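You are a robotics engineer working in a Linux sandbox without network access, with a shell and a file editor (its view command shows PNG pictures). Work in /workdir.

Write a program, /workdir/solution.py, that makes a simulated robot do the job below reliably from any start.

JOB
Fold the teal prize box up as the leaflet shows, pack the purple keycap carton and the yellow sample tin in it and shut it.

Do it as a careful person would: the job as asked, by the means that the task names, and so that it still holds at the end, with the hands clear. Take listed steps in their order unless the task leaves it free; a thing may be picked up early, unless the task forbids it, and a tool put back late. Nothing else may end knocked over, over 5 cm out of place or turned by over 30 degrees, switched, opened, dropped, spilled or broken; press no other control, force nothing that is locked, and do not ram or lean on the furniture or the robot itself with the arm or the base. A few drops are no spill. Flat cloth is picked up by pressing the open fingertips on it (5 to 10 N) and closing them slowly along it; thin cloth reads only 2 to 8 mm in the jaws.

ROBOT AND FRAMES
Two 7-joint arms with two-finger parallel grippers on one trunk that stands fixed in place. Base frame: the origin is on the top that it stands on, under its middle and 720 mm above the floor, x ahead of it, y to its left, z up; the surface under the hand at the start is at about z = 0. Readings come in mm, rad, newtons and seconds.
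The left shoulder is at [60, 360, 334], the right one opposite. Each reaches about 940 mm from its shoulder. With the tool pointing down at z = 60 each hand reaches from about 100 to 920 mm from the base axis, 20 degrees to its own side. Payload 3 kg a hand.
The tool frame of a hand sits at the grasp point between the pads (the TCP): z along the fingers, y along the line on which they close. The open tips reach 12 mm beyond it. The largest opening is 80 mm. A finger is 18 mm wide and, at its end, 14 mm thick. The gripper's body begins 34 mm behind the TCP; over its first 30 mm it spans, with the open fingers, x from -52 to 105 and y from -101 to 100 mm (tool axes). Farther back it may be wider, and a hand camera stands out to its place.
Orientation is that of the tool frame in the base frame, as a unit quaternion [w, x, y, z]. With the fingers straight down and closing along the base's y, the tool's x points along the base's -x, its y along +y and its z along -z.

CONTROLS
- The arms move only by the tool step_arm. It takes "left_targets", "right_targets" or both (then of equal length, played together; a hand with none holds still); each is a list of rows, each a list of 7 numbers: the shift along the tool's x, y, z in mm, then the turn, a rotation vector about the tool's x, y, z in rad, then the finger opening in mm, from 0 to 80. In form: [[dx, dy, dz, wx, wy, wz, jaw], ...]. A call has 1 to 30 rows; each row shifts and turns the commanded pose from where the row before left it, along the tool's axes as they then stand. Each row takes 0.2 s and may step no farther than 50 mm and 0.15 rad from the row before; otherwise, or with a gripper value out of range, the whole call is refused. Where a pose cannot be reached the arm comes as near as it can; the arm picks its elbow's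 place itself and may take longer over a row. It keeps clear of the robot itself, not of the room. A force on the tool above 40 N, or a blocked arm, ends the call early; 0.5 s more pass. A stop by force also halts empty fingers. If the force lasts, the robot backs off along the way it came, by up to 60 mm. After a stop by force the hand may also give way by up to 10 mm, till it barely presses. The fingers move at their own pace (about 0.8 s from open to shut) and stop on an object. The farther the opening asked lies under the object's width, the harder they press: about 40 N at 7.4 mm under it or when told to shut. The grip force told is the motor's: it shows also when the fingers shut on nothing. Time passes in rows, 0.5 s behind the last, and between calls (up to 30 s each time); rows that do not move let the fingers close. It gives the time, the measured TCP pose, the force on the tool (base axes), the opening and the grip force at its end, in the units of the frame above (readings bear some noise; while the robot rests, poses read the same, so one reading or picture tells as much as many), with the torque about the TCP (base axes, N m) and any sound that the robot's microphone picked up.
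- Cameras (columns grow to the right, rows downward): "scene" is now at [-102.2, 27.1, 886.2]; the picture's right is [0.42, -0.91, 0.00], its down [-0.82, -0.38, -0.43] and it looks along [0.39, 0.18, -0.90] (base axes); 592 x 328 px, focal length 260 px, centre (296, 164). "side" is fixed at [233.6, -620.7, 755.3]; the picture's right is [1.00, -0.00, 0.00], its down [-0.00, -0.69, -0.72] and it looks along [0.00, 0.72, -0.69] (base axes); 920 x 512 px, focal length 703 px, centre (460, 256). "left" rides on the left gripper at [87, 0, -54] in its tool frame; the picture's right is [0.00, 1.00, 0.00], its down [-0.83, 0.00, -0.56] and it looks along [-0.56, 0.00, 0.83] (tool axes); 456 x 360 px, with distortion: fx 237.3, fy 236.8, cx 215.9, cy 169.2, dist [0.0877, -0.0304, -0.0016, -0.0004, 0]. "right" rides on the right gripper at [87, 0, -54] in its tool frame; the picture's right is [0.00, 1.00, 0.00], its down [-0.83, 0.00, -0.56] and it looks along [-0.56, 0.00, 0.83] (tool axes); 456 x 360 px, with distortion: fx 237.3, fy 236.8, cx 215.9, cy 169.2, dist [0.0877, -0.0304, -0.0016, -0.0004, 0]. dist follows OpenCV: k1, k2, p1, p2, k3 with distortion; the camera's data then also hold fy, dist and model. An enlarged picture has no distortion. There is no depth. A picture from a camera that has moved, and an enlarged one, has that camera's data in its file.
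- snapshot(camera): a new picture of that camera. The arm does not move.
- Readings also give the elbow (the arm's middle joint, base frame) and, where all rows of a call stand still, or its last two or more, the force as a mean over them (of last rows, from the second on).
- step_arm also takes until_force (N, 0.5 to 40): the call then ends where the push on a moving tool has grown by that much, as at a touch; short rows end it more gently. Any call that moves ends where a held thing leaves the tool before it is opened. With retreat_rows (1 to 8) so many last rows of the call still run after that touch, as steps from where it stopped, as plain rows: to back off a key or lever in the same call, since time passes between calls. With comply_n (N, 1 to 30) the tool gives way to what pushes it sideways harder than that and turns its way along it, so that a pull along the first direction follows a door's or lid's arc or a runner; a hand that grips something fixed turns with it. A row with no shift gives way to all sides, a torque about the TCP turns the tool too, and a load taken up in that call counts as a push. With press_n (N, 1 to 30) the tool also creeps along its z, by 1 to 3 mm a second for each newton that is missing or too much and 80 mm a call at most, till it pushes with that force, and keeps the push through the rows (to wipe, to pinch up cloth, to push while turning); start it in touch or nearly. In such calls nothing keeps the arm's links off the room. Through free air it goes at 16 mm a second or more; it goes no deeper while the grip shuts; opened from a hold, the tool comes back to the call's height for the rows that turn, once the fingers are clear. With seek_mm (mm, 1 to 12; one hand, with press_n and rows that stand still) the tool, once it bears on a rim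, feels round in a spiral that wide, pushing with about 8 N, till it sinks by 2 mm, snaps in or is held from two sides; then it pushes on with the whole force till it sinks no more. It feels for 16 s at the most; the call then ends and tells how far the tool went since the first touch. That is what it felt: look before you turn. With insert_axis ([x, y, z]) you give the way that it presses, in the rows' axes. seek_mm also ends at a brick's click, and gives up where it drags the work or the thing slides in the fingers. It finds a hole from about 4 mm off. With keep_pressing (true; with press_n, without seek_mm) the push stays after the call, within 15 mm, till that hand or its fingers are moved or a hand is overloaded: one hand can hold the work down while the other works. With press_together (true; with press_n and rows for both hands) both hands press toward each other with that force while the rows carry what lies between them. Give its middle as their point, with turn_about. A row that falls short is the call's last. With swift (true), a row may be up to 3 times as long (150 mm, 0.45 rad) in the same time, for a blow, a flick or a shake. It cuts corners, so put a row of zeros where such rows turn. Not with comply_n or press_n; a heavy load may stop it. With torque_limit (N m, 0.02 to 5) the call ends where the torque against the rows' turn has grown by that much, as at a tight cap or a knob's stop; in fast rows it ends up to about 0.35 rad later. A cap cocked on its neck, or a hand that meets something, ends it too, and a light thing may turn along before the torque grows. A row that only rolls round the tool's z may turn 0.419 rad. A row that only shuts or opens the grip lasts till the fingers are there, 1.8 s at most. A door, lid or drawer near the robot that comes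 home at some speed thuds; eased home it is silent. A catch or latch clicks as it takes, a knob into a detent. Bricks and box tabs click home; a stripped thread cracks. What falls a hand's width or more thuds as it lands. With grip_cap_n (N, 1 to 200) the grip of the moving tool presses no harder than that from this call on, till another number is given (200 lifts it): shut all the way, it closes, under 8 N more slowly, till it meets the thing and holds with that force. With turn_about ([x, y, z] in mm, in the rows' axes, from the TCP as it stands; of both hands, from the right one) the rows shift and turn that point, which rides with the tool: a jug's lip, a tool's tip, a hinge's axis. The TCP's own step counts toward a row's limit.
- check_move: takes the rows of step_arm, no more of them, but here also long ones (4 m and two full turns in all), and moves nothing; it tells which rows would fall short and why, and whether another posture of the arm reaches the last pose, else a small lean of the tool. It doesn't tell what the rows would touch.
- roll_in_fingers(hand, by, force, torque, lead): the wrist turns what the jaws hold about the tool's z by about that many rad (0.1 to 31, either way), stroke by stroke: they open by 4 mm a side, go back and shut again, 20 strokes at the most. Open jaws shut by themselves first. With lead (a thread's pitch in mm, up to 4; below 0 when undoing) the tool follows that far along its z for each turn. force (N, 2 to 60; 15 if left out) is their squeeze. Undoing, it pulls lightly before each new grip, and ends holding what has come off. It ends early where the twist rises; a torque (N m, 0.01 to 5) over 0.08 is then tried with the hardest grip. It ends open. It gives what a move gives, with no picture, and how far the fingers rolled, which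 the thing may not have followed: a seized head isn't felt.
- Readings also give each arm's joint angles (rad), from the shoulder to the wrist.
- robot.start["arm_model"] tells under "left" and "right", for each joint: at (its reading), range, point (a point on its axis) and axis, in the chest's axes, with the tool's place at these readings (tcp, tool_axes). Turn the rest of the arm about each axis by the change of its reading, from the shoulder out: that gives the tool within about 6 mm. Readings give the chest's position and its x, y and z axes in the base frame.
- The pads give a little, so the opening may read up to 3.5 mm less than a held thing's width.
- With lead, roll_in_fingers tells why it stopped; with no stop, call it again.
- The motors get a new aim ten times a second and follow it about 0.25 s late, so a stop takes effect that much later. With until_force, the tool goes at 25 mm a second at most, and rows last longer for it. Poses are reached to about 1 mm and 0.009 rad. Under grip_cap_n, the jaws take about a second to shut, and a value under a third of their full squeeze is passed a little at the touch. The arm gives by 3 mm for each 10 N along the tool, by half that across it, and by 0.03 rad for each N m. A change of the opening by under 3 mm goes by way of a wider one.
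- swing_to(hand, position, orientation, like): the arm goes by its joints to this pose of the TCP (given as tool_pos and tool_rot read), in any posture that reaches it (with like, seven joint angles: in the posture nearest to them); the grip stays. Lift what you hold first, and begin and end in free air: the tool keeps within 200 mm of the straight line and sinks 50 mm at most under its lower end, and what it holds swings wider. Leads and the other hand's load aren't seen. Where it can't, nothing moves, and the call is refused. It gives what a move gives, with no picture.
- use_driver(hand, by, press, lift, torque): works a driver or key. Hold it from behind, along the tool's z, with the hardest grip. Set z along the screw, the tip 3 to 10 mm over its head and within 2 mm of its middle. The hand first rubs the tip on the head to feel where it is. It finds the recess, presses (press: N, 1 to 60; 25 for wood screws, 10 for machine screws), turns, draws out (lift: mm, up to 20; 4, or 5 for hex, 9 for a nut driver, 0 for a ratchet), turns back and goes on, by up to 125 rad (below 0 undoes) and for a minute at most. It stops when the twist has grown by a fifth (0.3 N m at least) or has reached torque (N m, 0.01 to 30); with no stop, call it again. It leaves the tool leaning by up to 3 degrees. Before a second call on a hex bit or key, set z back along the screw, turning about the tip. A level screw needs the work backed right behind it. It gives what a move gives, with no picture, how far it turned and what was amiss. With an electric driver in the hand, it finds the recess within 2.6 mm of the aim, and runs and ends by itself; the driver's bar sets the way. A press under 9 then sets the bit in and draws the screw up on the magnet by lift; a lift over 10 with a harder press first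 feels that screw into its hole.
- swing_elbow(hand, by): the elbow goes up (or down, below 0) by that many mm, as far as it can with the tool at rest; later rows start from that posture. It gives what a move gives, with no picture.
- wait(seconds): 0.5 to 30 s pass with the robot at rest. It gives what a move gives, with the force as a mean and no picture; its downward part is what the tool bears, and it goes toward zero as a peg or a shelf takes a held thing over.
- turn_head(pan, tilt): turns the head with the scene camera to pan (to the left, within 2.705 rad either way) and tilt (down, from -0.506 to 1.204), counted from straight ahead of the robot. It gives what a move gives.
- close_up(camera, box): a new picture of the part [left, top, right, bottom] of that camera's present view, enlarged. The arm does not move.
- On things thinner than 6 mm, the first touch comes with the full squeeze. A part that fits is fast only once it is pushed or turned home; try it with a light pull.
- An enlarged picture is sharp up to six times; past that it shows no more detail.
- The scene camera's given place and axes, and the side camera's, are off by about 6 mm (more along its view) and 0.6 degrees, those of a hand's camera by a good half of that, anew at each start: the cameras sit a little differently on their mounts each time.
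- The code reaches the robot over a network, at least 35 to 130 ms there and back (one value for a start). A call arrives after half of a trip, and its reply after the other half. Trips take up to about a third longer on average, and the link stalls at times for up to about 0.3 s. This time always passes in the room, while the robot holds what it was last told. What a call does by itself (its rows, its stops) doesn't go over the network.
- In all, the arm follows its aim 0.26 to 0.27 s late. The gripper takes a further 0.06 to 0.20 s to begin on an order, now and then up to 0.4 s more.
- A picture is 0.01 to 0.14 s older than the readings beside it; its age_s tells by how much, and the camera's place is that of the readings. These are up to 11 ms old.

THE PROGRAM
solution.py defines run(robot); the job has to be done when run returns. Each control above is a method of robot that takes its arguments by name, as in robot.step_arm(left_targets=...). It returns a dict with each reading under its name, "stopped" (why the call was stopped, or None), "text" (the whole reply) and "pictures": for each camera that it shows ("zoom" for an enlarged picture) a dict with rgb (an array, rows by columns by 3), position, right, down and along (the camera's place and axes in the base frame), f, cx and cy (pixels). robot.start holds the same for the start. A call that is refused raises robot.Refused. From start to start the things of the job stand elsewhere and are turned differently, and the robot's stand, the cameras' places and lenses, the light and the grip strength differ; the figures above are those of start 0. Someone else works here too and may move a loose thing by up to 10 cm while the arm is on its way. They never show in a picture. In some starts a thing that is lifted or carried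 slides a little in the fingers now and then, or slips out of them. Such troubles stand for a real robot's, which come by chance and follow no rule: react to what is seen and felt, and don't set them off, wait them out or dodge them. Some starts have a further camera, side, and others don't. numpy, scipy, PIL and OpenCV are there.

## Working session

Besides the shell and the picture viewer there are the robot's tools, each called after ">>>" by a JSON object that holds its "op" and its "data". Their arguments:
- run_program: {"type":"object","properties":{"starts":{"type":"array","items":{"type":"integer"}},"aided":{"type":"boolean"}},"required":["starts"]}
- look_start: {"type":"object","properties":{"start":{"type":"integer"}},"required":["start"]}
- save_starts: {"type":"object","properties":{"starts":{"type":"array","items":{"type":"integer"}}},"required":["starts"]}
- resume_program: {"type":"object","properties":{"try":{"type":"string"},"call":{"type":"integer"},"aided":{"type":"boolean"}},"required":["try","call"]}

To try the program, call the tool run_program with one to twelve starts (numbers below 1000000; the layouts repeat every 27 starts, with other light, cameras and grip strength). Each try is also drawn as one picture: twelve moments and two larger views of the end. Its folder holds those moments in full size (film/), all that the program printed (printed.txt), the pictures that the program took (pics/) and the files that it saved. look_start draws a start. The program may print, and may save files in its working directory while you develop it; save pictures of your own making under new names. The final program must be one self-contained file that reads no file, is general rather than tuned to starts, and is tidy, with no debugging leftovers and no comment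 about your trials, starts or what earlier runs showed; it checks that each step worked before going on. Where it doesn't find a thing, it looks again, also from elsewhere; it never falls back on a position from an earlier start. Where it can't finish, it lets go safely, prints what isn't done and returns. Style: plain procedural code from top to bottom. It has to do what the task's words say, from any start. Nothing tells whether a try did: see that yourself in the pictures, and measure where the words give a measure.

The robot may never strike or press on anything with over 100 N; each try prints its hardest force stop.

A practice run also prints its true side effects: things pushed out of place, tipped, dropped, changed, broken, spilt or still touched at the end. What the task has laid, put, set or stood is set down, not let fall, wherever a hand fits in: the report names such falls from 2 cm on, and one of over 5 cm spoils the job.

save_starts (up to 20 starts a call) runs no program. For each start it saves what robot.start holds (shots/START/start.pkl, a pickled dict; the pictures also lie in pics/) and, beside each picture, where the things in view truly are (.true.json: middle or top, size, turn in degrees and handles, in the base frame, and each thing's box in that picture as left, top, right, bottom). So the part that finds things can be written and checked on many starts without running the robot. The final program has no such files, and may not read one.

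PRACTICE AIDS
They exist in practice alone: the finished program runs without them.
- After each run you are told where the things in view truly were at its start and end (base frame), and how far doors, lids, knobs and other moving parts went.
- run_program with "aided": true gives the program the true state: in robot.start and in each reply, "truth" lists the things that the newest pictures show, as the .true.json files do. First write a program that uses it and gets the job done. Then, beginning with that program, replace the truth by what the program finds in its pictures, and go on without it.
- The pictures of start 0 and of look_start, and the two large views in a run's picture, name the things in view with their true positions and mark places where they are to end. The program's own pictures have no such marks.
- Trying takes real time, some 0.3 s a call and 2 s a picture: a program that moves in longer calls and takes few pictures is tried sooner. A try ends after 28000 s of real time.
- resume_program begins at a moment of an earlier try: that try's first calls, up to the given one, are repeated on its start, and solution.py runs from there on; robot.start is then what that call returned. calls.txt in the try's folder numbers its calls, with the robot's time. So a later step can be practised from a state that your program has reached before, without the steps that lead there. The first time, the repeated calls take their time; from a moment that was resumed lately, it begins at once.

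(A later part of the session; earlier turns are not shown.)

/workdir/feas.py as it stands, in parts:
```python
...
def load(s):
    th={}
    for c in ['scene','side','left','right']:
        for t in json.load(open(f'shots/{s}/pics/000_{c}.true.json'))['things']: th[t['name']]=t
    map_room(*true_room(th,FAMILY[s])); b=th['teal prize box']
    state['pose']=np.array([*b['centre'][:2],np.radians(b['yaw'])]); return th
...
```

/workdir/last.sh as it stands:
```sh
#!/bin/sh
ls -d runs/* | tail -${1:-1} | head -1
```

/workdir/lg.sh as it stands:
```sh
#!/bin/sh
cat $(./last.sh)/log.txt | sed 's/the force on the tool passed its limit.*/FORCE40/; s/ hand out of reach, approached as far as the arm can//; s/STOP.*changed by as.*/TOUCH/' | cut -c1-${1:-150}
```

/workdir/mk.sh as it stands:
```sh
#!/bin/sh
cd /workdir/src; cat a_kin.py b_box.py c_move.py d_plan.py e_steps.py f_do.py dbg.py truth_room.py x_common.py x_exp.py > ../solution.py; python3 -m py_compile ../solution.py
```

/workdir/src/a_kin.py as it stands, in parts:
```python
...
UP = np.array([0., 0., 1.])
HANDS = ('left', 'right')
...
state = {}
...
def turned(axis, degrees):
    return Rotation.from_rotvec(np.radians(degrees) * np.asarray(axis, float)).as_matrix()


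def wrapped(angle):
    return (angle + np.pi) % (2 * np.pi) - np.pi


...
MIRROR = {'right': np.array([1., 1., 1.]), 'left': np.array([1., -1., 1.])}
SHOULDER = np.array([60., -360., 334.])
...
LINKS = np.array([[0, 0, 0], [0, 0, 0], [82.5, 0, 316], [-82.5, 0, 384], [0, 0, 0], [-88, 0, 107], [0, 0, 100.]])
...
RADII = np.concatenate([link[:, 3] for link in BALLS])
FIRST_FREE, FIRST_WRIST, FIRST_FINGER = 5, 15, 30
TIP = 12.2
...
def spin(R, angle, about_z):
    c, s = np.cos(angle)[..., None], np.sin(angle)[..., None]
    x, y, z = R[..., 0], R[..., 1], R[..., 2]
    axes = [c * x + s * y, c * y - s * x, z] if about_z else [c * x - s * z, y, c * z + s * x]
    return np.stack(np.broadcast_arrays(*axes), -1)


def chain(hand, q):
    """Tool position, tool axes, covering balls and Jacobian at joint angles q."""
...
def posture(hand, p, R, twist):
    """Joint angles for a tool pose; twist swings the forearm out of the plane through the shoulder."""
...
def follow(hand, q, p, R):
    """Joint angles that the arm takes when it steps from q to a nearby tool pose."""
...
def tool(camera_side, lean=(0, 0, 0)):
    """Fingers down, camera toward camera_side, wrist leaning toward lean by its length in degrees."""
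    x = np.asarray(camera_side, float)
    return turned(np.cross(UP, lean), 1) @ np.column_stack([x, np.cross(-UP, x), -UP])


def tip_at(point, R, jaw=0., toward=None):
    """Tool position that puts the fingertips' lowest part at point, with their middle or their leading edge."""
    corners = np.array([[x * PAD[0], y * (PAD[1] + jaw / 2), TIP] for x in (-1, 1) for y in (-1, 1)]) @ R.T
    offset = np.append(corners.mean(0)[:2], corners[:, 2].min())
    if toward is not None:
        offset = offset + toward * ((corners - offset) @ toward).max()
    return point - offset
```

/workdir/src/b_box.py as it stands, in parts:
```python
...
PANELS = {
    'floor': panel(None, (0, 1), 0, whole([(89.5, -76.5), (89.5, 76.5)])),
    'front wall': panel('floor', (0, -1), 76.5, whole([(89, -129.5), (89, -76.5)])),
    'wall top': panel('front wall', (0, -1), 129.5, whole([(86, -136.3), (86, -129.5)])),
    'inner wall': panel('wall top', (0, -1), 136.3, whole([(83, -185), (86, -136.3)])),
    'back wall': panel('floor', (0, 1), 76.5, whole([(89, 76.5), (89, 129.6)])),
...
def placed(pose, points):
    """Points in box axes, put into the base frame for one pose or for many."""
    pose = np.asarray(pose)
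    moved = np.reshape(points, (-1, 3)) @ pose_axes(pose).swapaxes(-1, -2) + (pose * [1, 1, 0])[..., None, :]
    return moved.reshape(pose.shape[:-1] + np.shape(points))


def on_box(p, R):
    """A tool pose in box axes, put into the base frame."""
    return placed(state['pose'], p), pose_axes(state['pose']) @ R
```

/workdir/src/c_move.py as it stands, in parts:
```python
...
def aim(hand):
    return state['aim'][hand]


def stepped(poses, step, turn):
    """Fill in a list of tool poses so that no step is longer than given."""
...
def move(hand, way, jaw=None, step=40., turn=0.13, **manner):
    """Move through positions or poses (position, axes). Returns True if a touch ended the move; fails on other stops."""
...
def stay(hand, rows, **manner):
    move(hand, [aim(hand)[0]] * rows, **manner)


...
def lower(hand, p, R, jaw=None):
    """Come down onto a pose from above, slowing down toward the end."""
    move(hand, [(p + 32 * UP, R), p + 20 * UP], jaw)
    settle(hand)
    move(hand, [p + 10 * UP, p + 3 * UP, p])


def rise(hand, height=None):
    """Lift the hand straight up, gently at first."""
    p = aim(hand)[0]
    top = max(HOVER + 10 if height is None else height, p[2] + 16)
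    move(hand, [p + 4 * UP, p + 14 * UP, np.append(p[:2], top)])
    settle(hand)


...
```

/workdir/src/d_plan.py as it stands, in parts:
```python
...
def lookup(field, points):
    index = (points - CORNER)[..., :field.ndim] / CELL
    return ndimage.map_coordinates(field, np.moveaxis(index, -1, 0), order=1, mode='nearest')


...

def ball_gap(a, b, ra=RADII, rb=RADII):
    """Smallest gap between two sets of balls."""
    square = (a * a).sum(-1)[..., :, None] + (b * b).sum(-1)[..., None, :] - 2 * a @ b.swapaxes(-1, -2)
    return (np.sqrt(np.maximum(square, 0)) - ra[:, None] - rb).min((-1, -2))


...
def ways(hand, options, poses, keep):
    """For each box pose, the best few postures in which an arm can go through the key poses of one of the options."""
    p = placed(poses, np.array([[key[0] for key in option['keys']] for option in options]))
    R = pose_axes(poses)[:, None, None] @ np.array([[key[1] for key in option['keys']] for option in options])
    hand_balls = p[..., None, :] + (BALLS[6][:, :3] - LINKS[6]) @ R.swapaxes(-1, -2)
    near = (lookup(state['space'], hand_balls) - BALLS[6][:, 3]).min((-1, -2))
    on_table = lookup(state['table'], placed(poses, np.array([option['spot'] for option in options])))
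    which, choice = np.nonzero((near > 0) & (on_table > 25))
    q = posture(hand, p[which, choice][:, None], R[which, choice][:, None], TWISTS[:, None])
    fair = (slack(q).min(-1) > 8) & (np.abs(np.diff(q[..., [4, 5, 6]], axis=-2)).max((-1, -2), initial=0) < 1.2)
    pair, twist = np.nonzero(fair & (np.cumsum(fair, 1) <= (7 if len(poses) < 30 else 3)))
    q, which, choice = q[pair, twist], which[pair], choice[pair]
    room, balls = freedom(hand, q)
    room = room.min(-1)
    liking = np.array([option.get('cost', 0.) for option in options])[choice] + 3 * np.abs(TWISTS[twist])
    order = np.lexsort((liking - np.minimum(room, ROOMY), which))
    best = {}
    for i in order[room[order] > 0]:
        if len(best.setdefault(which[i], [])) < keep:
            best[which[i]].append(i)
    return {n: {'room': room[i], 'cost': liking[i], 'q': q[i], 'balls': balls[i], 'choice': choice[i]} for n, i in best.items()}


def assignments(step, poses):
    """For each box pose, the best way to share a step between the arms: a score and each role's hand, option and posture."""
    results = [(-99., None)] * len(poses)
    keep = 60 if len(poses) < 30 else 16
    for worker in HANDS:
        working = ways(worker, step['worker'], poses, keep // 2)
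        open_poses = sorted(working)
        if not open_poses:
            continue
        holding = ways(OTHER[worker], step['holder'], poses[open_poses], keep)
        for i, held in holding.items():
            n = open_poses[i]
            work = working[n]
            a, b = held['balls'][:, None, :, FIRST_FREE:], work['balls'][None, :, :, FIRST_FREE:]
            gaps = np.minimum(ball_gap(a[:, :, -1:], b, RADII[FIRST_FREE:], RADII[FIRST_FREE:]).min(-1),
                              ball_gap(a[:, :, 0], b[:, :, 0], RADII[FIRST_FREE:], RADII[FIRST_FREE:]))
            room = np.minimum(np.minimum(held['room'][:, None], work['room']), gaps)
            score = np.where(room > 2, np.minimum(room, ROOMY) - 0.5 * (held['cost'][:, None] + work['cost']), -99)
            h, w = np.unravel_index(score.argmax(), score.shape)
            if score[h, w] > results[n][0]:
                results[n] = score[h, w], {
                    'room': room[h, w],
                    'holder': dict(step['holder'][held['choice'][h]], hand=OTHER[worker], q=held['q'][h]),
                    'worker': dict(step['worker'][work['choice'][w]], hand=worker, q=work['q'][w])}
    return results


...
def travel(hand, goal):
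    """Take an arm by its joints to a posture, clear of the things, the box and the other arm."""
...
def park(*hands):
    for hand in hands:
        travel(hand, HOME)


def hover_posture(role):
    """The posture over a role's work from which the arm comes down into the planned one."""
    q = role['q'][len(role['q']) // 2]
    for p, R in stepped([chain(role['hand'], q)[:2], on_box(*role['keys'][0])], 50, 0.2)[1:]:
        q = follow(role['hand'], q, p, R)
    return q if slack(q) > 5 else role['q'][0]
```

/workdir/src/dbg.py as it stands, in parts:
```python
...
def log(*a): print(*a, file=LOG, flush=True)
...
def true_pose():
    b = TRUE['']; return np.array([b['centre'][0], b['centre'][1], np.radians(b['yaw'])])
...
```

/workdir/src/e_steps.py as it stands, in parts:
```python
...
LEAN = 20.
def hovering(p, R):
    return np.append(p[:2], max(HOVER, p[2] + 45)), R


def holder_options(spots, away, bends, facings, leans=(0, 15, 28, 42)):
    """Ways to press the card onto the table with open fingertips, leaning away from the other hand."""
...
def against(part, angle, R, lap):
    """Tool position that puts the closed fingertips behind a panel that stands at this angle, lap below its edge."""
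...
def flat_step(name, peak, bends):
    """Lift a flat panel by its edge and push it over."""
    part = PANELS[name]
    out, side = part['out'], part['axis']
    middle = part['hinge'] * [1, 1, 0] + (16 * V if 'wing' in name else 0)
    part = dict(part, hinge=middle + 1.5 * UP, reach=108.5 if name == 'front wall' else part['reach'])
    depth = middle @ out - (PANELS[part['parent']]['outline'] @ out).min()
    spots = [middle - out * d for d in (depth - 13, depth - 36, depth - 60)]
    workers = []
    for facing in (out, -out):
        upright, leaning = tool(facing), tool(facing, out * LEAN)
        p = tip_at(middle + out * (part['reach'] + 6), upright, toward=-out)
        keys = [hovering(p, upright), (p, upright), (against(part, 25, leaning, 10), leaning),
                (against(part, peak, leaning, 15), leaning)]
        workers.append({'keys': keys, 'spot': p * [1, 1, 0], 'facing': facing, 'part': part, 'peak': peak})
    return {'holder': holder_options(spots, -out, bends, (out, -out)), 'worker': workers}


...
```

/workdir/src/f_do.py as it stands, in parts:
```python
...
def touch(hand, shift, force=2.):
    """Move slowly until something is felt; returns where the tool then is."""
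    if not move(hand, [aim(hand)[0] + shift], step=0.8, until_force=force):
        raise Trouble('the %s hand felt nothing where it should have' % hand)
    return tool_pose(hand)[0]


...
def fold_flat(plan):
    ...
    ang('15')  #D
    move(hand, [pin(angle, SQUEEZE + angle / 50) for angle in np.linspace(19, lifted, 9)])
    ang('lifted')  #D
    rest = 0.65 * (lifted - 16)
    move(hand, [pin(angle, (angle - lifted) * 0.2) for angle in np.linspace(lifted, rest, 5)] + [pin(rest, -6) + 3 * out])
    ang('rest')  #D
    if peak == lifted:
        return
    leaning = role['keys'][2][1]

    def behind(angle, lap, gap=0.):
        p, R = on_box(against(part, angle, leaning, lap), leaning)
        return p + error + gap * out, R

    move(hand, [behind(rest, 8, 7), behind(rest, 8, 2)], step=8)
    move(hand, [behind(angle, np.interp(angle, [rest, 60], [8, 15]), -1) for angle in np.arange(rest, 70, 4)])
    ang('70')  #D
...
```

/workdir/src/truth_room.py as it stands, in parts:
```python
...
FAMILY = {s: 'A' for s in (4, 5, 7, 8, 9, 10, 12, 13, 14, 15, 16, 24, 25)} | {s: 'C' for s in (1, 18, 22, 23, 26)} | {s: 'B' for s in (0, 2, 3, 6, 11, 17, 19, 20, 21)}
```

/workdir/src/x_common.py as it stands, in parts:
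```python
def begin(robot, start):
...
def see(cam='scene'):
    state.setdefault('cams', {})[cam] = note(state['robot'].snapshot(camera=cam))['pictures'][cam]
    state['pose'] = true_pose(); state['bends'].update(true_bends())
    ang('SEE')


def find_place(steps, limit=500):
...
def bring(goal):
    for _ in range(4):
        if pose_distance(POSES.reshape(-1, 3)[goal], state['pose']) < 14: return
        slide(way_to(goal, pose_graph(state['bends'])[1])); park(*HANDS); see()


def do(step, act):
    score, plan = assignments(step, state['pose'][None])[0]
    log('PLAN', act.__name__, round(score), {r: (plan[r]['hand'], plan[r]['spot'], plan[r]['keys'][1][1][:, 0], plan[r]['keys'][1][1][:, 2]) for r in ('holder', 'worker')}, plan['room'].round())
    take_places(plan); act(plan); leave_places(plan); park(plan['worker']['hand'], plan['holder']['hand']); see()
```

```bash
cd /workdir; cat > pr.py <<'E'
exec(open('/workdir/feas.py').read().split("if __name__")[0])
import pickle,collections
def skeleton(hand,q):
    m=MIRROR[hand]; R=np.eye(3); p=SHOULDER; P=[]
    for i in range(7):
        P.append(p*m); R=spin(R,np.array(q[i]),i%2==0); p=p+R@LINKS[i]
    return P+[p*m], R*m*m[:,None]
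def blocked(fn):
    out=[]
    for ql,qr,path,text in pickle.load(open(fn,'rb')):
        k=re.search(r'row 2 \(row 2: ([^;]*); short by ([\d.]+) mm and ([\d.]+)',text)
        if not k or 'row 1' in text: out.append(None); continue
        a,R=path[1]; b=path[2][0]; e=b+(a-b)/np.linalg.norm(a-b)*float(k.group(2)); q=qr
        for p,Rr in stepped([path[0],path[1],(e,R)],30,0.12)[1:]: q=follow('right',q,p,Rr)
        out.append((k.group(1),ql,q,e,R))
    return out
def seg(a,b,c,d):
    t=np.linspace(0,1,41)[:,None]; return np.linalg.norm((a+(b-a)*t)[:,None]-(c+(d-c)*t),axis=-1).min()
if __name__=='__main__':
  D=blocked('runs/025_start23/probe.pkl'); print(collections.Counter(d and d[0] for d in D))
  for i,d in enumerate(D):
    if d and i%26<8 and i<110:
        L,RL=skeleton('left',d[1]); P,R=skeleton('right',d[2])
        # 3 elbow 4 wrist 6 flange 7 tcp
        print(i,'tcp %.0f fl %.0f hand-seg %.0f wrist %.0f wristseg %.0f fore %.0f w-tcp %.0f ballgap %.0f'%(np.linalg.norm(L[7]-P[7]),np.linalg.norm(L[6]-P[6]),seg(L[6],L[7],P[6],P[7]),np.linalg.norm(L[4]-P[4]),seg(L[4],L[6],P[4],P[6]),seg(L[3],L[4],P[3],P[4]),seg(L[4],L[7],P[4],P[7]),ball_gap(chain('left',d[1])[2],chain('right',d[2])[2])),R[:,0],R[:,2])
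E
python3 pr.py; python3 -c "
import pickle
for d in pickle.load(open('/workdir/runs/025_start23/probe.pkl','rb'))[:3]: print(d[3])"
```

```text
Counter({'the arm would meet the other arm': 107, None: 69, "the arm would meet the robot's body": 5, 'joint 4 at its end (1 is at the shoulder)': 1})
0 tcp 108 fl 109 hand-seg 108 wrist 228 wristseg 109 fore 228 w-tcp 108 ballgap -7 [ 0. -1. -0.] [ 0.  0. -1.]
1 tcp 38 fl 73 hand-seg 38 wrist 191 wristseg 73 fore 191 w-tcp 38 ballgap -39 [ 0.  -0.9 -0.3] [ 0.   0.3 -0.9]
2 tcp 102 fl 103 hand-seg 102 wrist 225 wristseg 103 fore 225 w-tcp 102 ballgap -53 [ 1. -0.  0.] [ 0. -0. -1.]
3 tcp 53 fl 120 hand-seg 53 wrist 209 wristseg 120 fore 209 w-tcp 53 ballgap -43 [-1.  0. -0.] [ 0.   0.6 -0.8]
5 tcp 102 fl 103 hand-seg 102 wrist 225 wristseg 103 fore 225 w-tcp 102 ballgap -53 [1. 0. 0.] [ 0. -0. -1.]
6 tcp 122 fl 158 hand-seg 122 wrist 259 wristseg 158 fore 259 w-tcp 122 ballgap 18 [ 0.  -0.9 -0.3] [ 0.2  0.3 -0.9]
7 tcp 93 fl 94 hand-seg 93 wrist 214 wristseg 94 fore 214 w-tcp 93 ballgap -22 [ 0. -1. -0.] [-0.  0. -1.]
26 tcp 25 fl 68 hand-seg 25 wrist 236 wristseg 68 fore 236 w-tcp 25 ballgap -38 [ 0. -1. -0.] [ 0.  0. -1.]
28 tcp 22 fl 65 hand-seg 22 wrist 230 wristseg 65 fore 230 w-tcp 22 ballgap -55 [ 1. -0.  0.] [ 0.  0. -1.]
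31 tcp 24 fl 67 hand-seg 24 wrist 237 wristseg 67 fore 237 w-tcp 24 ballgap -48 [-0.7 -0.7 -0. ] [-0.  0. -1.]
33 tcp 25 fl 69 hand-seg 25 wrist 234 wristseg 69 fore 234 w-tcp 25 ballgap -38 [ 0. -1. -0.] [-0.  0. -1.]
78 tcp 109 fl 109 hand-seg 109 wrist 228 wristseg 109 fore 228 w-tcp 109 ballgap -56 [ 0. -1. -0.] [ 0.  0. -1.]
79 tcp 39 fl 73 hand-seg 39 wrist 191 wristseg 73 fore 191 w-tcp 39 ballgap -54 [ 0.  -0.9 -0.3] [ 0.   0.3 -0.9]
80 tcp 103 fl 103 hand-seg 103 wrist 225 wristseg 103 fore 225 w-tcp 103 ballgap -67 [ 1. -0.  0.] [ 0. -0. -1.]
81 tcp 54 fl 120 hand-seg 54 wrist 209 wristseg 120 fore 209 w-tcp 54 ballgap -67 [-1.  0. -0.] [ 0.   0.6 -0.8]
83 tcp 103 fl 103 hand-seg 103 wrist 225 wristseg 103 fore 225 w-tcp 103 ballgap -56 [0.9 0.5 0. ] [ 0. -0. -1.]
84 tcp 38 fl 72 hand-seg 38 wrist 189 wristseg 72 fore 189 w-tcp 38 ballgap -53 [-0.  -0.9 -0.3] [-0.1  0.3 -0.9]
85 tcp 88 fl 91 hand-seg 88 wrist 230 wristseg 91 fore 230 w-tcp 88 ballgap -50 [ 0. -1. -0.] [ 0.2  0.  -1. ]
104 tcp 108 fl 108 hand-seg 108 wrist 228 wristseg 108 fore 228 w-tcp 108 ballgap -57 [ 0. -1. -0.] [ 0.  0. -1.]
105 tcp 38 fl 72 hand-seg 38 wrist 191 wristseg 72 fore 191 w-tcp 38 ballgap -53 [ 0.  -0.9 -0.3] [ 0.   0.3 -0.9]
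106 tcp 102 fl 102 hand-seg 102 wrist 224 wristseg 102 fore 224 w-tcp 102 ballgap -68 [ 1. -0.  0.] [ 0. -0. -1.]
107 tcp 53 fl 120 hand-seg 53 wrist 209 wristseg 120 fore 209 w-tcp 53 ballgap -66 [-1.  0. -0.] [ 0.   0.6 -0.8]
109 tcp 109 fl 109 hand-seg 109 wrist 228 wristseg 109 fore 228 w-tcp 109 ballgap -40 [-0.6 -0.8 -0. ] [-0.  0. -1.]
right hand would fall short: row 2 (row 2: the arm would meet the other arm; short by 108.0 mm and 0.0 rad; no clear posture reaches the last pose from here)
right hand would fall short: row 2 (row 2: the arm would meet the other arm; short by 38.0 mm and 0.0 rad; no clear posture reaches the last pose from here; it does with the tool turned by [0.262, 0.0, 0.0] rad about the base axes)
right hand would fall short: row 2 (row 2: the arm would meet the other arm; short by 102.0 mm and 0.0 rad; no clear posture reaches the last pose from here)
```

```bash
cd /workdir; cat > pr2.py <<'E'
exec(open('/workdir/pr.py').read().split("if __name__=='__main__'")[0])
ql=np.array([0.487, 0.328, 0.202, 2.845, 1.159, -0.07, -1.93]); qr=np.array([0.333, 0.595, 0.518, 2.295, -0.75, 0.421, -0.211])
def skel(h,q):
    P,R=skeleton(h,q); return np.array([P[0],P[3],P[4],P[6]-107*R[:,2],P[6],P[7]])
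L=skel('left',ql); P=skel('right',qr); print(L,P)
print(np.array([[seg(L[i],L[i+1],P[j],P[j+1]) for j in range(5)] for i in range(5)]))
print(ball_gap(chain('left',ql)[2],chain('right',qr)[2]))
D=[d for d in blocked('runs/025_start23/probe.pkl') if d and 'other arm' in d[0]]
for d in D[:60]:
    L=skel('left',d[1]); P=skel('right',d[2]); M=np.array([[seg(L[i],L[i+1],P[j],P[j+1]) for j in range(1,5)] for i in range(1,5)])
    print(M.round().astype(int).tolist(), int(np.linalg.norm(L[4]-P[4])))
E
python3 pr2.py | head -50
```

```text
[[ 60.  360.  334. ]
 [209.8 261.9 607.1]
 [250.9 196.8 222. ]
 [328.9 237.4 222. ]
 [329.1 237.2 115. ]
 [329.3 237.   15. ]] [[  60.  -360.   334. ]
 [ 270.1 -244.1  555.5]
 [ 345.4  -38.7  229.3]
 [ 353.5   48.9  229.2]
 [ 353.5   48.7  122.2]
 [ 353.4   48.5   22.2]]
[[512.2 465.6 417.4 417.4 474.7]
 [492.5 253.9 180.2 180.  206. ]
 [547.1 253.9 178.7 178.6 204.7]
 [588.4 276.7 190.2 190.1 190.1]
 [648.9 299.1 221.5 190.2 190. ]]
5.044985971494938
[[228, 181, 181, 211], [179, 109, 109, 153], [179, 109, 109, 109], [208, 152, 109, 108]] 108
[[191, 181, 177, 187], [155, 110, 107, 135], [153, 109, 73, 71], [177, 144, 73, 38]] 73
[[225, 176, 176, 206], [175, 103, 103, 149], [175, 103, 103, 103], [205, 148, 103, 102]] 102
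[[209, 209, 231, 230], [164, 164, 174, 176], [163, 163, 120, 106], [187, 185, 118, 53]] 120
[[225, 176, 176, 206], [175, 103, 103, 149], [175, 103, 103, 103], [205, 148, 103, 102]] 102
[[259, 254, 248, 251], [228, 198, 189, 195], [226, 197, 158, 150], [238, 217, 158, 122]] 157
[[214, 169, 169, 200], [164, 94, 94, 142], [164, 94, 94, 94], [196, 142, 94, 93]] 93
[[207, 207, 222, 222], [148, 148, 162, 165], [147, 147, 102, 91], [174, 170, 98, 32]] 101
[[206, 206, 234, 235], [176, 176, 178, 182], [175, 175, 135, 123], [197, 195, 134, 83]] 135
[[291, 220, 203, 204], [253, 174, 150, 151], [253, 174, 150, 147], [304, 245, 172, 147]] 172
[[179, 179, 196, 212], [124, 110, 115, 153], [119, 106, 82, 82], [140, 130, 79, 57]] 82
[[202, 189, 190, 218], [130, 102, 103, 152], [129, 102, 96, 96], [164, 139, 95, 90]] 96
[[227, 226, 217, 218], [189, 166, 156, 163], [187, 164, 111, 102], [204, 183, 111, 61]] 111
[[256, 242, 226, 226], [200, 168, 144, 146], [200, 168, 144, 143], [265, 240, 167, 143]] 167
[[294, 245, 226, 226], [244, 182, 156, 156], [244, 182, 156, 156], [303, 254, 182, 156]] 181
[[175, 175, 185, 185], [124, 118, 103, 107], [124, 118, 86, 74], [175, 174, 97, 71]] 97
[[273, 212, 194, 195], [238, 164, 141, 143], [238, 164, 141, 141], [294, 237, 164, 141]] 164
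[[213, 183, 171, 176], [192, 129, 123, 139], [192, 129, 100, 94], [221, 169, 100, 78]] 100
[[212, 140, 138, 164], [179, 92, 90, 128], [179, 92, 90, 93], [219, 154, 94, 93]] 94
[[218, 218, 204, 202], [164, 158, 127, 127], [164, 158, 110, 78], [212, 207, 119, 66]] 118
[[231, 208, 187, 188], [175, 134, 104, 107], [175, 134, 104, 102], [246, 216, 131, 101]] 131
[[236, 181, 176, 187], [192, 115, 113, 143], [182, 111, 68, 68], [188, 134, 65, 25]] 68
[[230, 178, 173, 185], [188, 112, 110, 141], [178, 108, 65, 65], [185, 133, 63, 22]] 65
[[237, 180, 175, 187], [192, 114, 112, 143], [182, 110, 67, 67], [188, 134, 64, 24]] 67
[[234, 183, 178, 189], [189, 115, 113, 143], [180, 111, 69, 68], [187, 134, 65, 25]] 68
[[233, 202, 188, 190], [177, 124, 110, 122], [175, 124, 84, 73], [195, 169, 86, 56]] 86
[[235, 161, 158, 175], [201, 114, 113, 144], [188, 109, 68, 67], [192, 132, 64, 27]] 67
[[273, 234, 185, 180], [228, 172, 120, 118], [228, 172, 115, 74], [268, 233, 136, 72]] 135
[[297, 264, 231, 229], [243, 192, 163, 163], [243, 192, 145, 117], [267, 230, 148, 101]] 148
[[226, 190, 188, 204], [183, 121, 121, 163], [169, 109, 75, 76], [173, 121, 63, 33]] 76
[[298, 298, 234, 190], [259, 250, 181, 158], [257, 243, 147, 72], [266, 248, 147, 60]] 146
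[[310, 239, 238, 257], [283, 200, 200, 229], [256, 178, 154, 155], [256, 179, 133, 113]] 155
[[264, 227, 194, 194], [247, 187, 155, 155], [234, 183, 108, 80], [236, 197, 108, 38]] 108
```

```bash
cd /workdir; cat > pr2.py <<'E'
exec(open('/workdir/pr.py').read().split("if __name__=='__main__'")[0])
D=[d for d in blocked('runs/025_start23/probe.pkl') if d and 'other arm' in d[0]]
print(np.sort([ball_gap(chain('left',d[1])[2],chain('right',d[2])[2]) for d in D]).round())
load(23)
D=blocked('runs/025_start23/probe2.pkl'); print(collections.Counter(d and d[0] for d in D))
for lo,hi in((0,70),(70,100),(100,120)):
  out=[]
  for d in D[lo:hi]:
    if d and 'meet' in d[0]:
        b=chain('right',d[2])[2]; g=lookup(state['space'],b[5:])-RADII[5:]
        own=ball_gap(b[:5],b[15:],RADII[:5],RADII[15:])
        out.append((round(g.min()),int(g.argmin()+5),round(own),round(ball_gap(b,chain('left',d[1])[2])),int(np.hypot(*(d[3][:2]-[(0,0),(60,360),(60,-360)][(lo>0)+(lo>70)]))),int(d[3][2])))
  print(sorted(out)[::-1])
E
python3 pr2.py
```

```text
[-68. -67. -67. -66. -66. -66. -61. -61. -61. -61. -60. -60. -59. -59. -57. -57. -56. -56. -56. -55. -55. -54. -54. -54. -53. -53. -53. -53. -53. -52. -51. -51. -51. -50. -50. -49. -49. -48. -48.
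 -46. -46. -46. -45. -44. -43. -43. -43. -42. -42. -42. -41. -40. -40. -40. -39. -38. -38. -38. -36. -36. -34. -34. -32. -32. -31. -30. -30. -29. -28. -28. -27. -27. -26. -25. -24. -22. -22. -19.
 -18. -17. -17. -16. -16. -16. -14. -12.  -8.  -7.  -7.  -7.  -6.  -5.  -4.  -4.  -3.  -3.  -2.  -1.  -1.  -1.  -0.   0.   2.   7.   8.  18.  39.]
Counter({"the arm would meet the robot's body": 69, None: 20, 'the arm would meet the other arm': 18, 'joint 4 at its end (1 is at the shoulder)': 13})
[(34, 26, 99, 292, 165, 37), (23, 23, 73, 287, 150, 65), (6, 23, 47, 254, 141, 37), (-4, 27, 50, 264, 136, 92), (-7, 26, 67, 258, 125, 115), (-8, 15, 121, 156, 91, 109), (-11, 26, 59, 235, 163, 19), (-16, 23, 107, 190, 66, 116), (-18, 15, 142, 168, 72, 111), (-20, 29, 122, 205, 62, 91), (-21, 29, 156, 160, 85, 51), (-23, 23, 169, 140, 86, 42), (-24, 31, 106, 199, 54, 113), (-24, 29, 129, 221, 89, 44), (-25, 31, 144, 160, 64, 85), (-25, 30, 138, 156, 67, 94), (-25, 29, 156, 185, 87, 28), (-25, 27, 181, 132, 81, 62), (-26, 29, 178, 156, 87, 19), (-26, 29, 109, 210, 67, 86), (-26, 25, 103, 180, 69, 97), (-26, 15, 204, 144, 105, 47), (-26, 15, 117, 206, 78, 103), (-27, 27, 117, 190, 80, 92), (-27, 26, 138, 225, 136, 23), (-27, 24, 142, 196, 80, 41), (-27, 24, 130, 190, 70, 70), (-27, 23, 173, 142, 88, 46), (-27, 15, 214, 143, 89, 30), (-28, 29, 140, 185, 79, 48), (-28, 26, 160, 124, 153, 52), (-29, 27, 72, 213, 86, 118), (-29, 23, 115, 236, 91, 80), (-29, 15, 195, 159, 62, 107), (-30, 27, 160, 128, 84, 48), (-30, 27, 152, 155, 112, 63), (-30, 27, 140, 179, 116, 50), (-30, 26, 123, 141, 119, 76), (-30, 19, 105, 177, 88, 83), (-31, 19, 148, 192, 104, 56), (-33, 23, 140, 243, 101, 26), (-34, 17, 218, 142, 177, 16), (-38, 26, 98, 232, 79, 75), (-39, 26, 166, 200, 77, 55), (-39, 26, 87, 218, 102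, 65), (-39, 23, 117, 243, 116, 58), (-45, 15, 184, 129, 58, 99), (-45, 15, 174, 141, 64, 89), (-55, 15, 212, 76, 107, 113)]
[(72, 27, 324, 84, 242, 49), (63, 19, 369, 11, 272, 112), (57, 29, 315, 17, 194, 99), (57, 26, 264, 18, 255, 93), (56, 29, 337, 12, 197, 50), (50, 29, 372, 20, 186, 93), (46, 26, 319, 18, 226, 109), (43, 27, 334, 16, 228, 95), (43, 23, 367, 11, 235, 101), (41, 29, 342, 11, 177, 39), (39, 23, 309, 16, 232, 76), (38, 26, 274, 22, 195, 113), (28, 27, 346, 64, 206, 65), (28, 23, 347, 16, 191, 104), (24, 23, 376, 36, 181, 17), (24, 23, 336, 45, 206, 22), (23, 27, 322, 42, 207, 71), (23, 23, 341, 26, 201, 68), (22, 26, 299, 19, 182, 38), (22, 14, 315, 31, 206, 79), (21, 27, 343, 16, 174, 101), (21, 26, 373, 32, 204, 89), (20, 23, 371, 56, 206, 17), (20, 23, 366, 12, 182, 88), (19, 26, 308, 21, 198, 98), (17, 27, 371, 15, 174, 42), (17, 19, 339, 3, 208, 21), (13, 23, 271, 20, 197, 117), (-6, 15, 323, -26, 212, 47), (-43, 15, 194, 129, 284, 93)]
[(55, 17, 54, 434, 259, 106), (30, 32, 102, 473, 270, 68), (7, 31, 18, 409, 182, 40), (-10, 16, 37, 426, 205, 32), (-17, 32, 125, 397, 267, 22), (-19, 32, 44, 459, 198, 17), (-51, 17, 11, 461, 160, 27), (-53, 17, 20, 465, 157, 15)]
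```

```bash
cd /workdir; python3 - <<'E'
s=open('src/d_plan.py').read()
s=s.replace("""    q, which, choice = q[pair, twist], which[pair], choice[pair]
""","""    q, which, choice = q[pair, twist], which[pair], choice[pair]
    for k in range(1, q.shape[1] if len(poses) == 1 else 0):
        goal = p[which, choice, k], R[which, choice, k]
        halfway = follow(hand, q[:, k - 1], (p[which, choice, k - 1] + goal[0]) / 2, goal[1])
        q[:, k] = follow(hand, halfway, *goal)
""")
s=s.replace("(7 if len(poses) < 30 else 3)","(7 if len(poses) == 1 else 3)").replace("60 if len(poses) < 30 else 16","80 if len(poses) == 1 else 16")
s=s.replace("RADII[FIRST_FREE:], RADII[FIRST_FREE:])","WIDE[FIRST_FREE:], WIDE[FIRST_FREE:])")
s=s.replace("def ball_gap(a, b, ra=RADII, rb=RADII)","def ball_gap(a, b, ra=WIDE, rb=WIDE)")
s=s[:s.index("\n\ndef hover_posture")]
open('src/d_plan.py','w').write(s)
s=open('src/a_kin.py').read()
s=s.replace("FIRST_FREE, FIRST_WRIST, FIRST_FINGER = 5, 15, 30","FIRST_FREE, FIRST_WRIST, FIRST_HAND = 5, 15, 21\nWIDE = RADII + 7 * (np.arange(len(RADII)) <= FIRST_HAND)")
open('src/a_kin.py','w').write(s)
s=open('src/f_do.py').read()
s=s.replace("hover_posture(role)","role['q'][0]")
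open('src/f_do.py','w').write(s)
s=open('src/e_steps.py').read()
s=s.replace("keys = [hovering(p, upright), (p, upright), (against(part, 25, leaning, 10), leaning),","keys = [hovering(p, upright), (p, upright), (against(part, 50, upright, 0) - 5 * out, upright), (against(part, 25, leaning, 10), leaning),")
open('src/e_steps.py','w').write(s)
s=open('src/f_do.py').read()
s=s.replace("role['keys'][2][1]","role['keys'][3][1]")
open('src/f_do.py','w').write(s)
E
cat > src/x_exp.py <<'E'


def run(robot):
    begin(robot, 23)
    park(*HANDS); robot.turn_head(pan=0.3, tilt=1.15); see(); see('side')
    do(flat_step('right lid wing', 168, state['bends']), fold_flat)
    b = state['bends']
    bring(find_place([flat_step('right side', 132, b), flat_step('left side', 132, dict(b, **{'right side': 76})), flat_step('front wall', 50, b)], 1500))
E
./mk.sh; python3 - <<'E'
exec(open('/workdir/feas.py').read().split("if __name__")[0])
load(23); print(len(RADII))
for n in ('right lid wing','left lid wing','lid flap'):
    t=time.time(); sc,pl=assignments(flat_step(n,168,{}),state['pose'][None])[0]; print(sc,time.time()-t, pl and (pl['room'],pl['holder']['q'],pl['holder']['keys'][1],pl['worker']['q']))
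E
```

```text
33
3.641045879351316 0.06724214553833008 (np.float64(4.166045879351316), array([[-0.3, -0.2,  0.9,  3. ,  0.5,  0.3, -1.3],
       [ 0.3,  0.3, -0.1,  2.8, -1.1, -0. , -0.1]]), (array([-25. , 215.5,  15.2]), array([[-1.,  0.,  0.],
       [ 0.,  1.,  0.],
       [ 0.,  0., -1.]])), array([[ 0.9,  0.3, -0. ,  2.4,  0. ,  0.5, -0.7],
       [ 0.9,  0.5, -0. ,  2.3,  0. ,  0.3, -0.7],
       [ 1. ,  0.5,  0. ,  2.3, -0. ,  0.4, -0.7],
       [ 0.4,  0.6,  0.5,  2.4,  0.3, -0.1, -1.2],
       [ 0.6,  0.6,  0.4,  2.3,  0.3, -0. , -1.1]]))
-99.0 0.039534568786621094 None
4.33574701944987 0.0633080005645752 (np.float64(7.194080352783203), array([[ 1.9,  0.5, -0.6,  2.2, -0.5,  0.4,  1.7],
       [ 1.9,  0.7, -0.6,  2.2, -0.5,  0.2,  1.7]]), (array([  0. , 136.9,  17.8]), array([[ 0. , -1. ,  0. ],
       [-0.9,  0. ,  0.5],
       [-0.5,  0. , -0.9]])), array([[ 0.4,  0.1,  0. ,  2.7, -0. ,  0.4,  0.5],
       [ 0.4,  0.4,  0. ,  2.6, -0. ,  0.1,  0.5],
       [ 0.4,  0.3, -0. ,  2.7,  0. ,  0.2,  0.5],
       [ 0.1,  0.4,  0.2,  2.4,  0.1,  0.6,  0.4],
       [ 0.1,  0.4,  0.3,  2.6,  0.1,  0.5,  0.4]]))
```

```bash
cd /workdir; cat > feas1.py <<'E'
exec(open('/workdir/feas.py').read().split("if __name__")[0])
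def flat2(name,peak,bends,shift,wide):
    part = PANELS[name]
    out, side = part['out'], part['axis']
    middle = part['hinge'] * [1, 1, 0] + (16 * V if 'wing' in name else 0)+shift*side
    part = dict(part, hinge=middle + 1.5 * UP, reach=108.5 if name == 'front wall' else part['reach'])
    depth = middle @ out - (PANELS[part['parent']]['outline'] @ out).min()
    spots = [middle - out * d for d in (depth - 13, depth - 36, depth - 60)]
    workers = []
    for facing in (out, -out)+((side,-side) if wide>1 else ()):
      for lean in (LEAN,0) if wide else (LEAN,):
        upright, leaning = tool(facing), tool(facing, out * lean)
        p = tip_at(middle + out * (part['reach'] + 6), upright, toward=-out)
        keys = [hovering(p, upright), (p, upright), (against(part, 50, upright, 0) - 5 * out, upright), (against(part, 25, leaning, 10), leaning),(against(part, peak, leaning, 15), leaning)]
        workers.append({'keys': keys, 'spot': p * [1, 1, 0], 'facing': facing, 'part': part, 'peak': peak})
    H=holder_options(spots, -out, bends, (out, -out))
    if wide:
        for a in (30,-30,60,-60,90,-90):
            d=turned(UP,a)@-out
            H+=holder_options([s+out*45*abs(np.sin(np.radians(a))) for s in spots[:2]],d,bends,(d,-d),(0,25))
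    return {'holder': H, 'worker': workers}
N=[('right side',132,(0,45,-45)),('left side',132,(0,45,-45)),('right lid wing',168,(0,)),('left lid wing',168,(0,)),('lid flap',168,(0,35,-35))]
if __name__=='__main__':
  for s in range(27):
    load(s); line=f'{s:2} {FAMILY[s]} '
    for wide in (0,1,2):
        for n,pk,sh in N:
            r=max([(lambda a:a[1]['room'] if a[1] else -9)(assignments(flat2(n,pk,{},x,wide),state['pose'][None])[0]) for x in (sh if wide else (0,))])
            line+=' %3.0f'%r if r>0 else '   .'
        line+='  |'
    print(line,flush=True)
E
python3 feas1.py
```

```text
 0 B    .   .   .   .   .  |   .   .   .   .   .  |   .   .   .   .   .  |
 1 C    .   .   .   .   4  |   .   .   8   .  11  |   .   .   8   .  11  |
 2 B    .  23   .  11   .  |   4  18   .  11   .  |   4  18   .  11   .  |
 3 B    .   .   .   .   .  |   .   .   .   .   .  |   .   .   .   .   .  |
 4 A    .   .   .   .   9  |   .   .   .   8   3  |   .   .   .   8   3  |
 5 A    .   .   .   .   .  |   .   .   .   8   .  |   .   .   .   8   .  |
 6 B    .   .   .   .   .  |   .   .   .   .   .  |   .   .   .   .   .  |
 7 A    .   9   .   .   .  |   .  18   .   .   .  |   .  18   .   .   .  |
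 8 A    .   .  25  21   .  |   .   .  25  21   .  |   .   .  25  21   .  |
 9 A    .   .   .   .   .  |   .   .   .   .   .  |   .   .   .   .   .  |
10 A    .   .   .   .   3  |   .   .   .   8  16  |   .   .   .   8  16  |
11 B    .   .   .   .   .  |   .   .   .   .   .  |   .   .   .   .   .  |
12 A    4   .  16  14   .  |   4   .  21  22   .  |   6   9  21  22   .  |
13 A    .  23   .   .   .  |   .  32   .   .   .  |   6  32   .   .   .  |
14 A    .   .  14   .   .  |   .   .  14   .   .  |   .   .  14  24   .  |
15 A    .   .  13   4   .  |   .   .   .  26   3  |   .   .   .  26   3  |
16 A    .  16   .   .   .  |   9  22   .   .   .  |   9  22   .   .   .  |
17 B    .   6   .   .   .  |   .  25   .   8   .  |   2  25   .   8   .  |
18 C    .   .   .   .  21  |   .   .   8   .  21  |   .   .   8   .  21  |
19 B    .   .   .   .   .  |   .   .   .   .   .  |   .   .   .   .   .  |
20 B    .   .   .   .   .  |   .   .   .   .   .  |   .   .   .   .   .  |
21 B    .   .   .   .   .  |   .   .   .   .   .  |   .   .   .   .   .  |
22 C    .   7  19   9   .  |   .  14  22  15   9  |   .  14  22  15   9  |
23 C    .   .   4   .   7  |   .   .  12   .  12  |   .   .  12   .  12  |
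24 A    7   5  21  19   .  |   .  12  23  19   .  |   .  12  23  19   .  |
25 A    .   .   .  10   .  |   .   7   .  10   .  |   .  12   .  10   .  |
26 C    .  15   .   .   .  |   .   .   .   .   .  |   .   .   .   .   .  |
```

```bash
cd /workdir; cat > src/x_exp.py <<'E'


def run(robot):
    begin(robot, 23)
    park(*HANDS); robot.turn_head(pan=0.3, tilt=1.15); see(); see('side')
    hand = 'right'
    global trace_move
    tm = trace_move; trace_move = lambda *a: None
    first = True
    for spot, facing, lean in ((np.array([98., 203, 3]), U, 0), (np.array([0., 294, 3]), -V, 0), (np.array([98., 203, 3]), U, 20)):
      for N, step, turn in ((5, 4, .03), (10, 4, .03), (10, 8, .08), (18, 4, .03)):
        state['pose'] = true_pose()
        R = tool(facing, facing * lean); p, R = on_box(tip_at(spot, R, 76), R)
        if N == 5: travel(hand, posture(hand, hovering(p, R)[0], R, 0.))
        lower(hand, p + 3 * UP, R, 76); touch(hand, -10 * UP, 2)
        kw = dict(press_n=N, insert_axis=(-R[2]).tolist())
        stay(hand, 3, **kw)
        out = []
        try:
          for d, a in (((0, 0, 0), 14), ((0, 0, 0), -14), ((35, 0, 0), 0), ((0, -35, 0), 0), ((-35, 0, 0), 0), ((0, 35, 0), 0)):
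            p, R = aim(hand); before = true_pose(); c0 = placed(before, spot)
            move(hand, [(p + d, turned(UP, a) @ R)], step=step, turn=turn, **kw)
            after = true_pose(); c1 = placed(after, spot)
            out.append('%s %.0f°' % ((c1 - c0)[:2].round(), np.degrees(wrapped(after[2] - before[2]))))
        except Trouble: out.append('STOP')
        log(spot, lean, N, step, ' | '.join(out))
        rise(hand, 50)
      rise(hand)
E
./mk.sh
```

```text
(no output)
```

>>> {"op": "run_program", "data": {"starts": [23], "aided": true}}

```text
start 23: the program ran to its end; ended at 259 s after 146 calls; force stops 1, the hardest at 40 N; side effects: none; picture: runs/026_start23/film.png
truly, at the start (base frame, mm): teal prize box middle [121.0, 161.0, 2.0], turned -83.0 degrees; purple keycap carton middle [94.0, 625.0, 16.0], turned -34.0 degrees; teal prize box inside top [122.0, 161.0, 3.0], turned -83.0 degrees; yellow sample tin middle [162.0, 579.0, 16.0], turned -34.0 degrees; prizes board middle [121.0, 593.0, 4.0], turned -34.0 degrees; leaflet middle [648.0, 267.0, 133.0], turned -90.0 degrees; teal prize box right lid wing middle [336.0, 80.0, 2.0], turned to 0.0 degrees (shut 90.0, open 0.0); teal prize box lid flap middle [413.0, 195.0, 2.0], turned to -0.0 degrees (shut 90.0, open 0.0); orange t-shirt middle [358.0, 668.0, 28.0]; teal t-shirt middle [606.0, -289.0, 28.0]; teal prize box lid middle [321.0, 184.0, 2.0], turned to -0.0 degrees (shut 90.0, open 0.0); folded purple t-shirt middle [370.0, -281.0, 31.0], turned -89.0 degrees; teal prize box right back ear middle [236.0, 57.0, 2.0], turned to 0.0 degrees (shut 90.0, open 0.0); folded purple t-shirt middle [364.0, -276.0, 10.0], turned -91.0 degrees
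truly, at the end (base frame, mm): teal prize box middle [191.0, 164.0, 2.0], turned -92.0 degrees; purple keycap carton middle [94.0, 625.0, 16.0], turned -34.0 degrees; teal prize box inside top [193.0, 164.0, 3.0], turned -92.0 degrees; yellow sample tin middle [162.0, 579.0, 16.0], turned -34.0 degrees; teal prize box right lid wing middle [392.0, 52.0, 2.0], turned to 0.0 degrees (shut 90.0, open 0.0); teal prize box right back ear middle [289.0, 44.0, 2.0], turned to 0.0 degrees (shut 90.0, open 0.0); teal prize box lid middle [392.0, 157.0, 2.0], turned to 0.0 degrees (shut 90.0, open 0.0); teal prize box lid flap middle [485.0, 154.0, 2.0], turned to 0.1 degrees (shut 90.0, open 0.0); teal prize box back wall middle [294.0, 160.0, 2.0], turned to -0.0 degrees (shut 90.0, open 0.0); teal prize box right side middle [187.0, 48.0, 2.0], turned to 0.0 degrees (shut 90.0, open 0.0); teal prize box left lid wing middle [399.0, 262.0, 2.0], turned to 0.3 degrees (shut 90.0, open 0.0); teal prize box left back ear middle [297.0, 276.0, 2.0], turned to 0.0 degrees (shut 90.0, open 0.0); teal prize box left side middle [195.0, 280.0, 2.0], turned to 0.0 degrees (shut 90.0, open 0.0); teal prize box right front ear middle [84.0, 51.0, 2.0], turned to 0.0 degrees (shut 90.0, open 0.0); leaflet middle [648.0, 267.0, 133.0], turned -90.0 degrees; teal prize box front wall middle [88.0, 167.0, 2.0], turned to 0.0 degrees (shut 90.0, open 0.0)
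truly, parts that move: teal prize box right lid wing turns from 90 (shut) to 0 (open) degrees: 0 at the start, -0.1 to 0.4 on the way, 0 at the end; teal prize box lid flap turns from 90 (shut) to 0 (open) degrees: -0 at the start, -0.1 to 0.3 on the way, 0.1 at the end; teal prize box lid turns from 90 (shut) to 0 (open) degrees: -0 at the start, -0 to 0.1 on the way, 0 at the end; teal prize box right back ear turns from 90 (shut) to 0 (open) degrees: 0 at the start, 0 to 0 on the way, 0 at the end; teal prize box back wall turns from 90 (shut) to 0 (open) degrees: -0 at the start, -0.1 to -0 on the way, -0 at the end; teal prize box left lid wing turns from 90 (shut) to 0 (open) degrees: 0 at the start, 0 to 0.3 on the way, 0.3 at the end; teal prize box right side turns from 90 (shut) to 0 (open) degrees: -0 at the start, -0 to 0.1 on the way, 0 at the end; teal prize box left back ear turns from 90 (shut) to 0 (open) degrees: 0 at the start, 0 to 0 on the way, 0 at the end
```

```bash
cd /workdir; ./lg.sh 190 | grep -v swing
```

```text
    > SEE  @[[121, 161, 2], -83, 0]
    > SEE  @[[121, 161, 2], -83, 0]
[ 98. 203.   3.] 0 5 4 [ 1. -3.] 4° | [0. 0.] -5° | [15. -1.] 0° | [  2. -22.] -2° | [-17.  -2.] -2° | [ 0. 26.] 3°
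[ 98. 203.   3.] 0 10 4 [ 1. -1.] 8° | [-0.  2.] -8° | [23.  0.] 0° | [  4. -29.] -1° | [-21.  -3.] -1° | [-1. 32.] 2°
[ 98. 203.   3.] 0 10 8 [ 0. -2.] 5° | [0. 1.] -6° | [20. -1.] 0° | [  3. -30.] -2° | [-23.  -5.] -2° | [-0. 31.] 3°
[ 98. 203.   3.] 0 18 4 [1. 0.] 11° | [ 0. -0.] -11° | [31.  3.] 0° | [  2. -33.] -1° | [-29.  -3.] 0° | [-3. 31.] 0°
[  0. 294.   3.] 0 5 4 [2. 0.] 2° | [-1. -0.] -2° | [27.  2.] 0° | [  2. -21.] -2° | [-25.  -3.] -1° | [ 0. 20.] 2°
[  0. 294.   3.] 0 10 4 [3. 2.] 4° | [-2.  1.] -3° | [30. -3.] -1° | [  2. -25.] -1° | [-30.   0.] 0° | [-2. 23.] 0°
[  0. 294.   3.] 0 10 8 [3. 2.] 3° | [-2.  1.] -2° | [27.  2.] 0° | [  3. -26.] -2° | [-29.  -6.] -1° | [ 0. 25.] 2°
[  0. 294.   3.] 0 18 4 [5. 1.] 5° | [-3. -0.] -4° | [31.  3.] -1° | STOP
[ 98. 203.   3.] 20 5 4 [ 1. -2.] 4° | [1. 2.] -3° | [25. -3.] 0° | [  1. -29.] -2° | [-24.   1.] -1° | [-1. 28.] 2°
[ 98. 203.   3.] 20 10 4 [2. 2.] 9° | [-1. -0.] -8° | [28.  1.] 0° | [  3. -32.] -1° | [-28.  -1.] -1° | [-1. 33.] 1°
[ 98. 203.   3.] 20 10 8 [-1. -5.] 6° | [1. 3.] -7° | [29. -1.] 0° | [  2. -31.] -1° | [-27.   1.] -1° | [-1. 33.] 2°
[ 98. 203.   3.] 20 18 4 [-1. -2.] 10° | [2. 2.] -9° | [28. -1.] -1° | [  4. -30.] 0° | [-28.  -3.] 0° | [-3. 31.] 0°
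```

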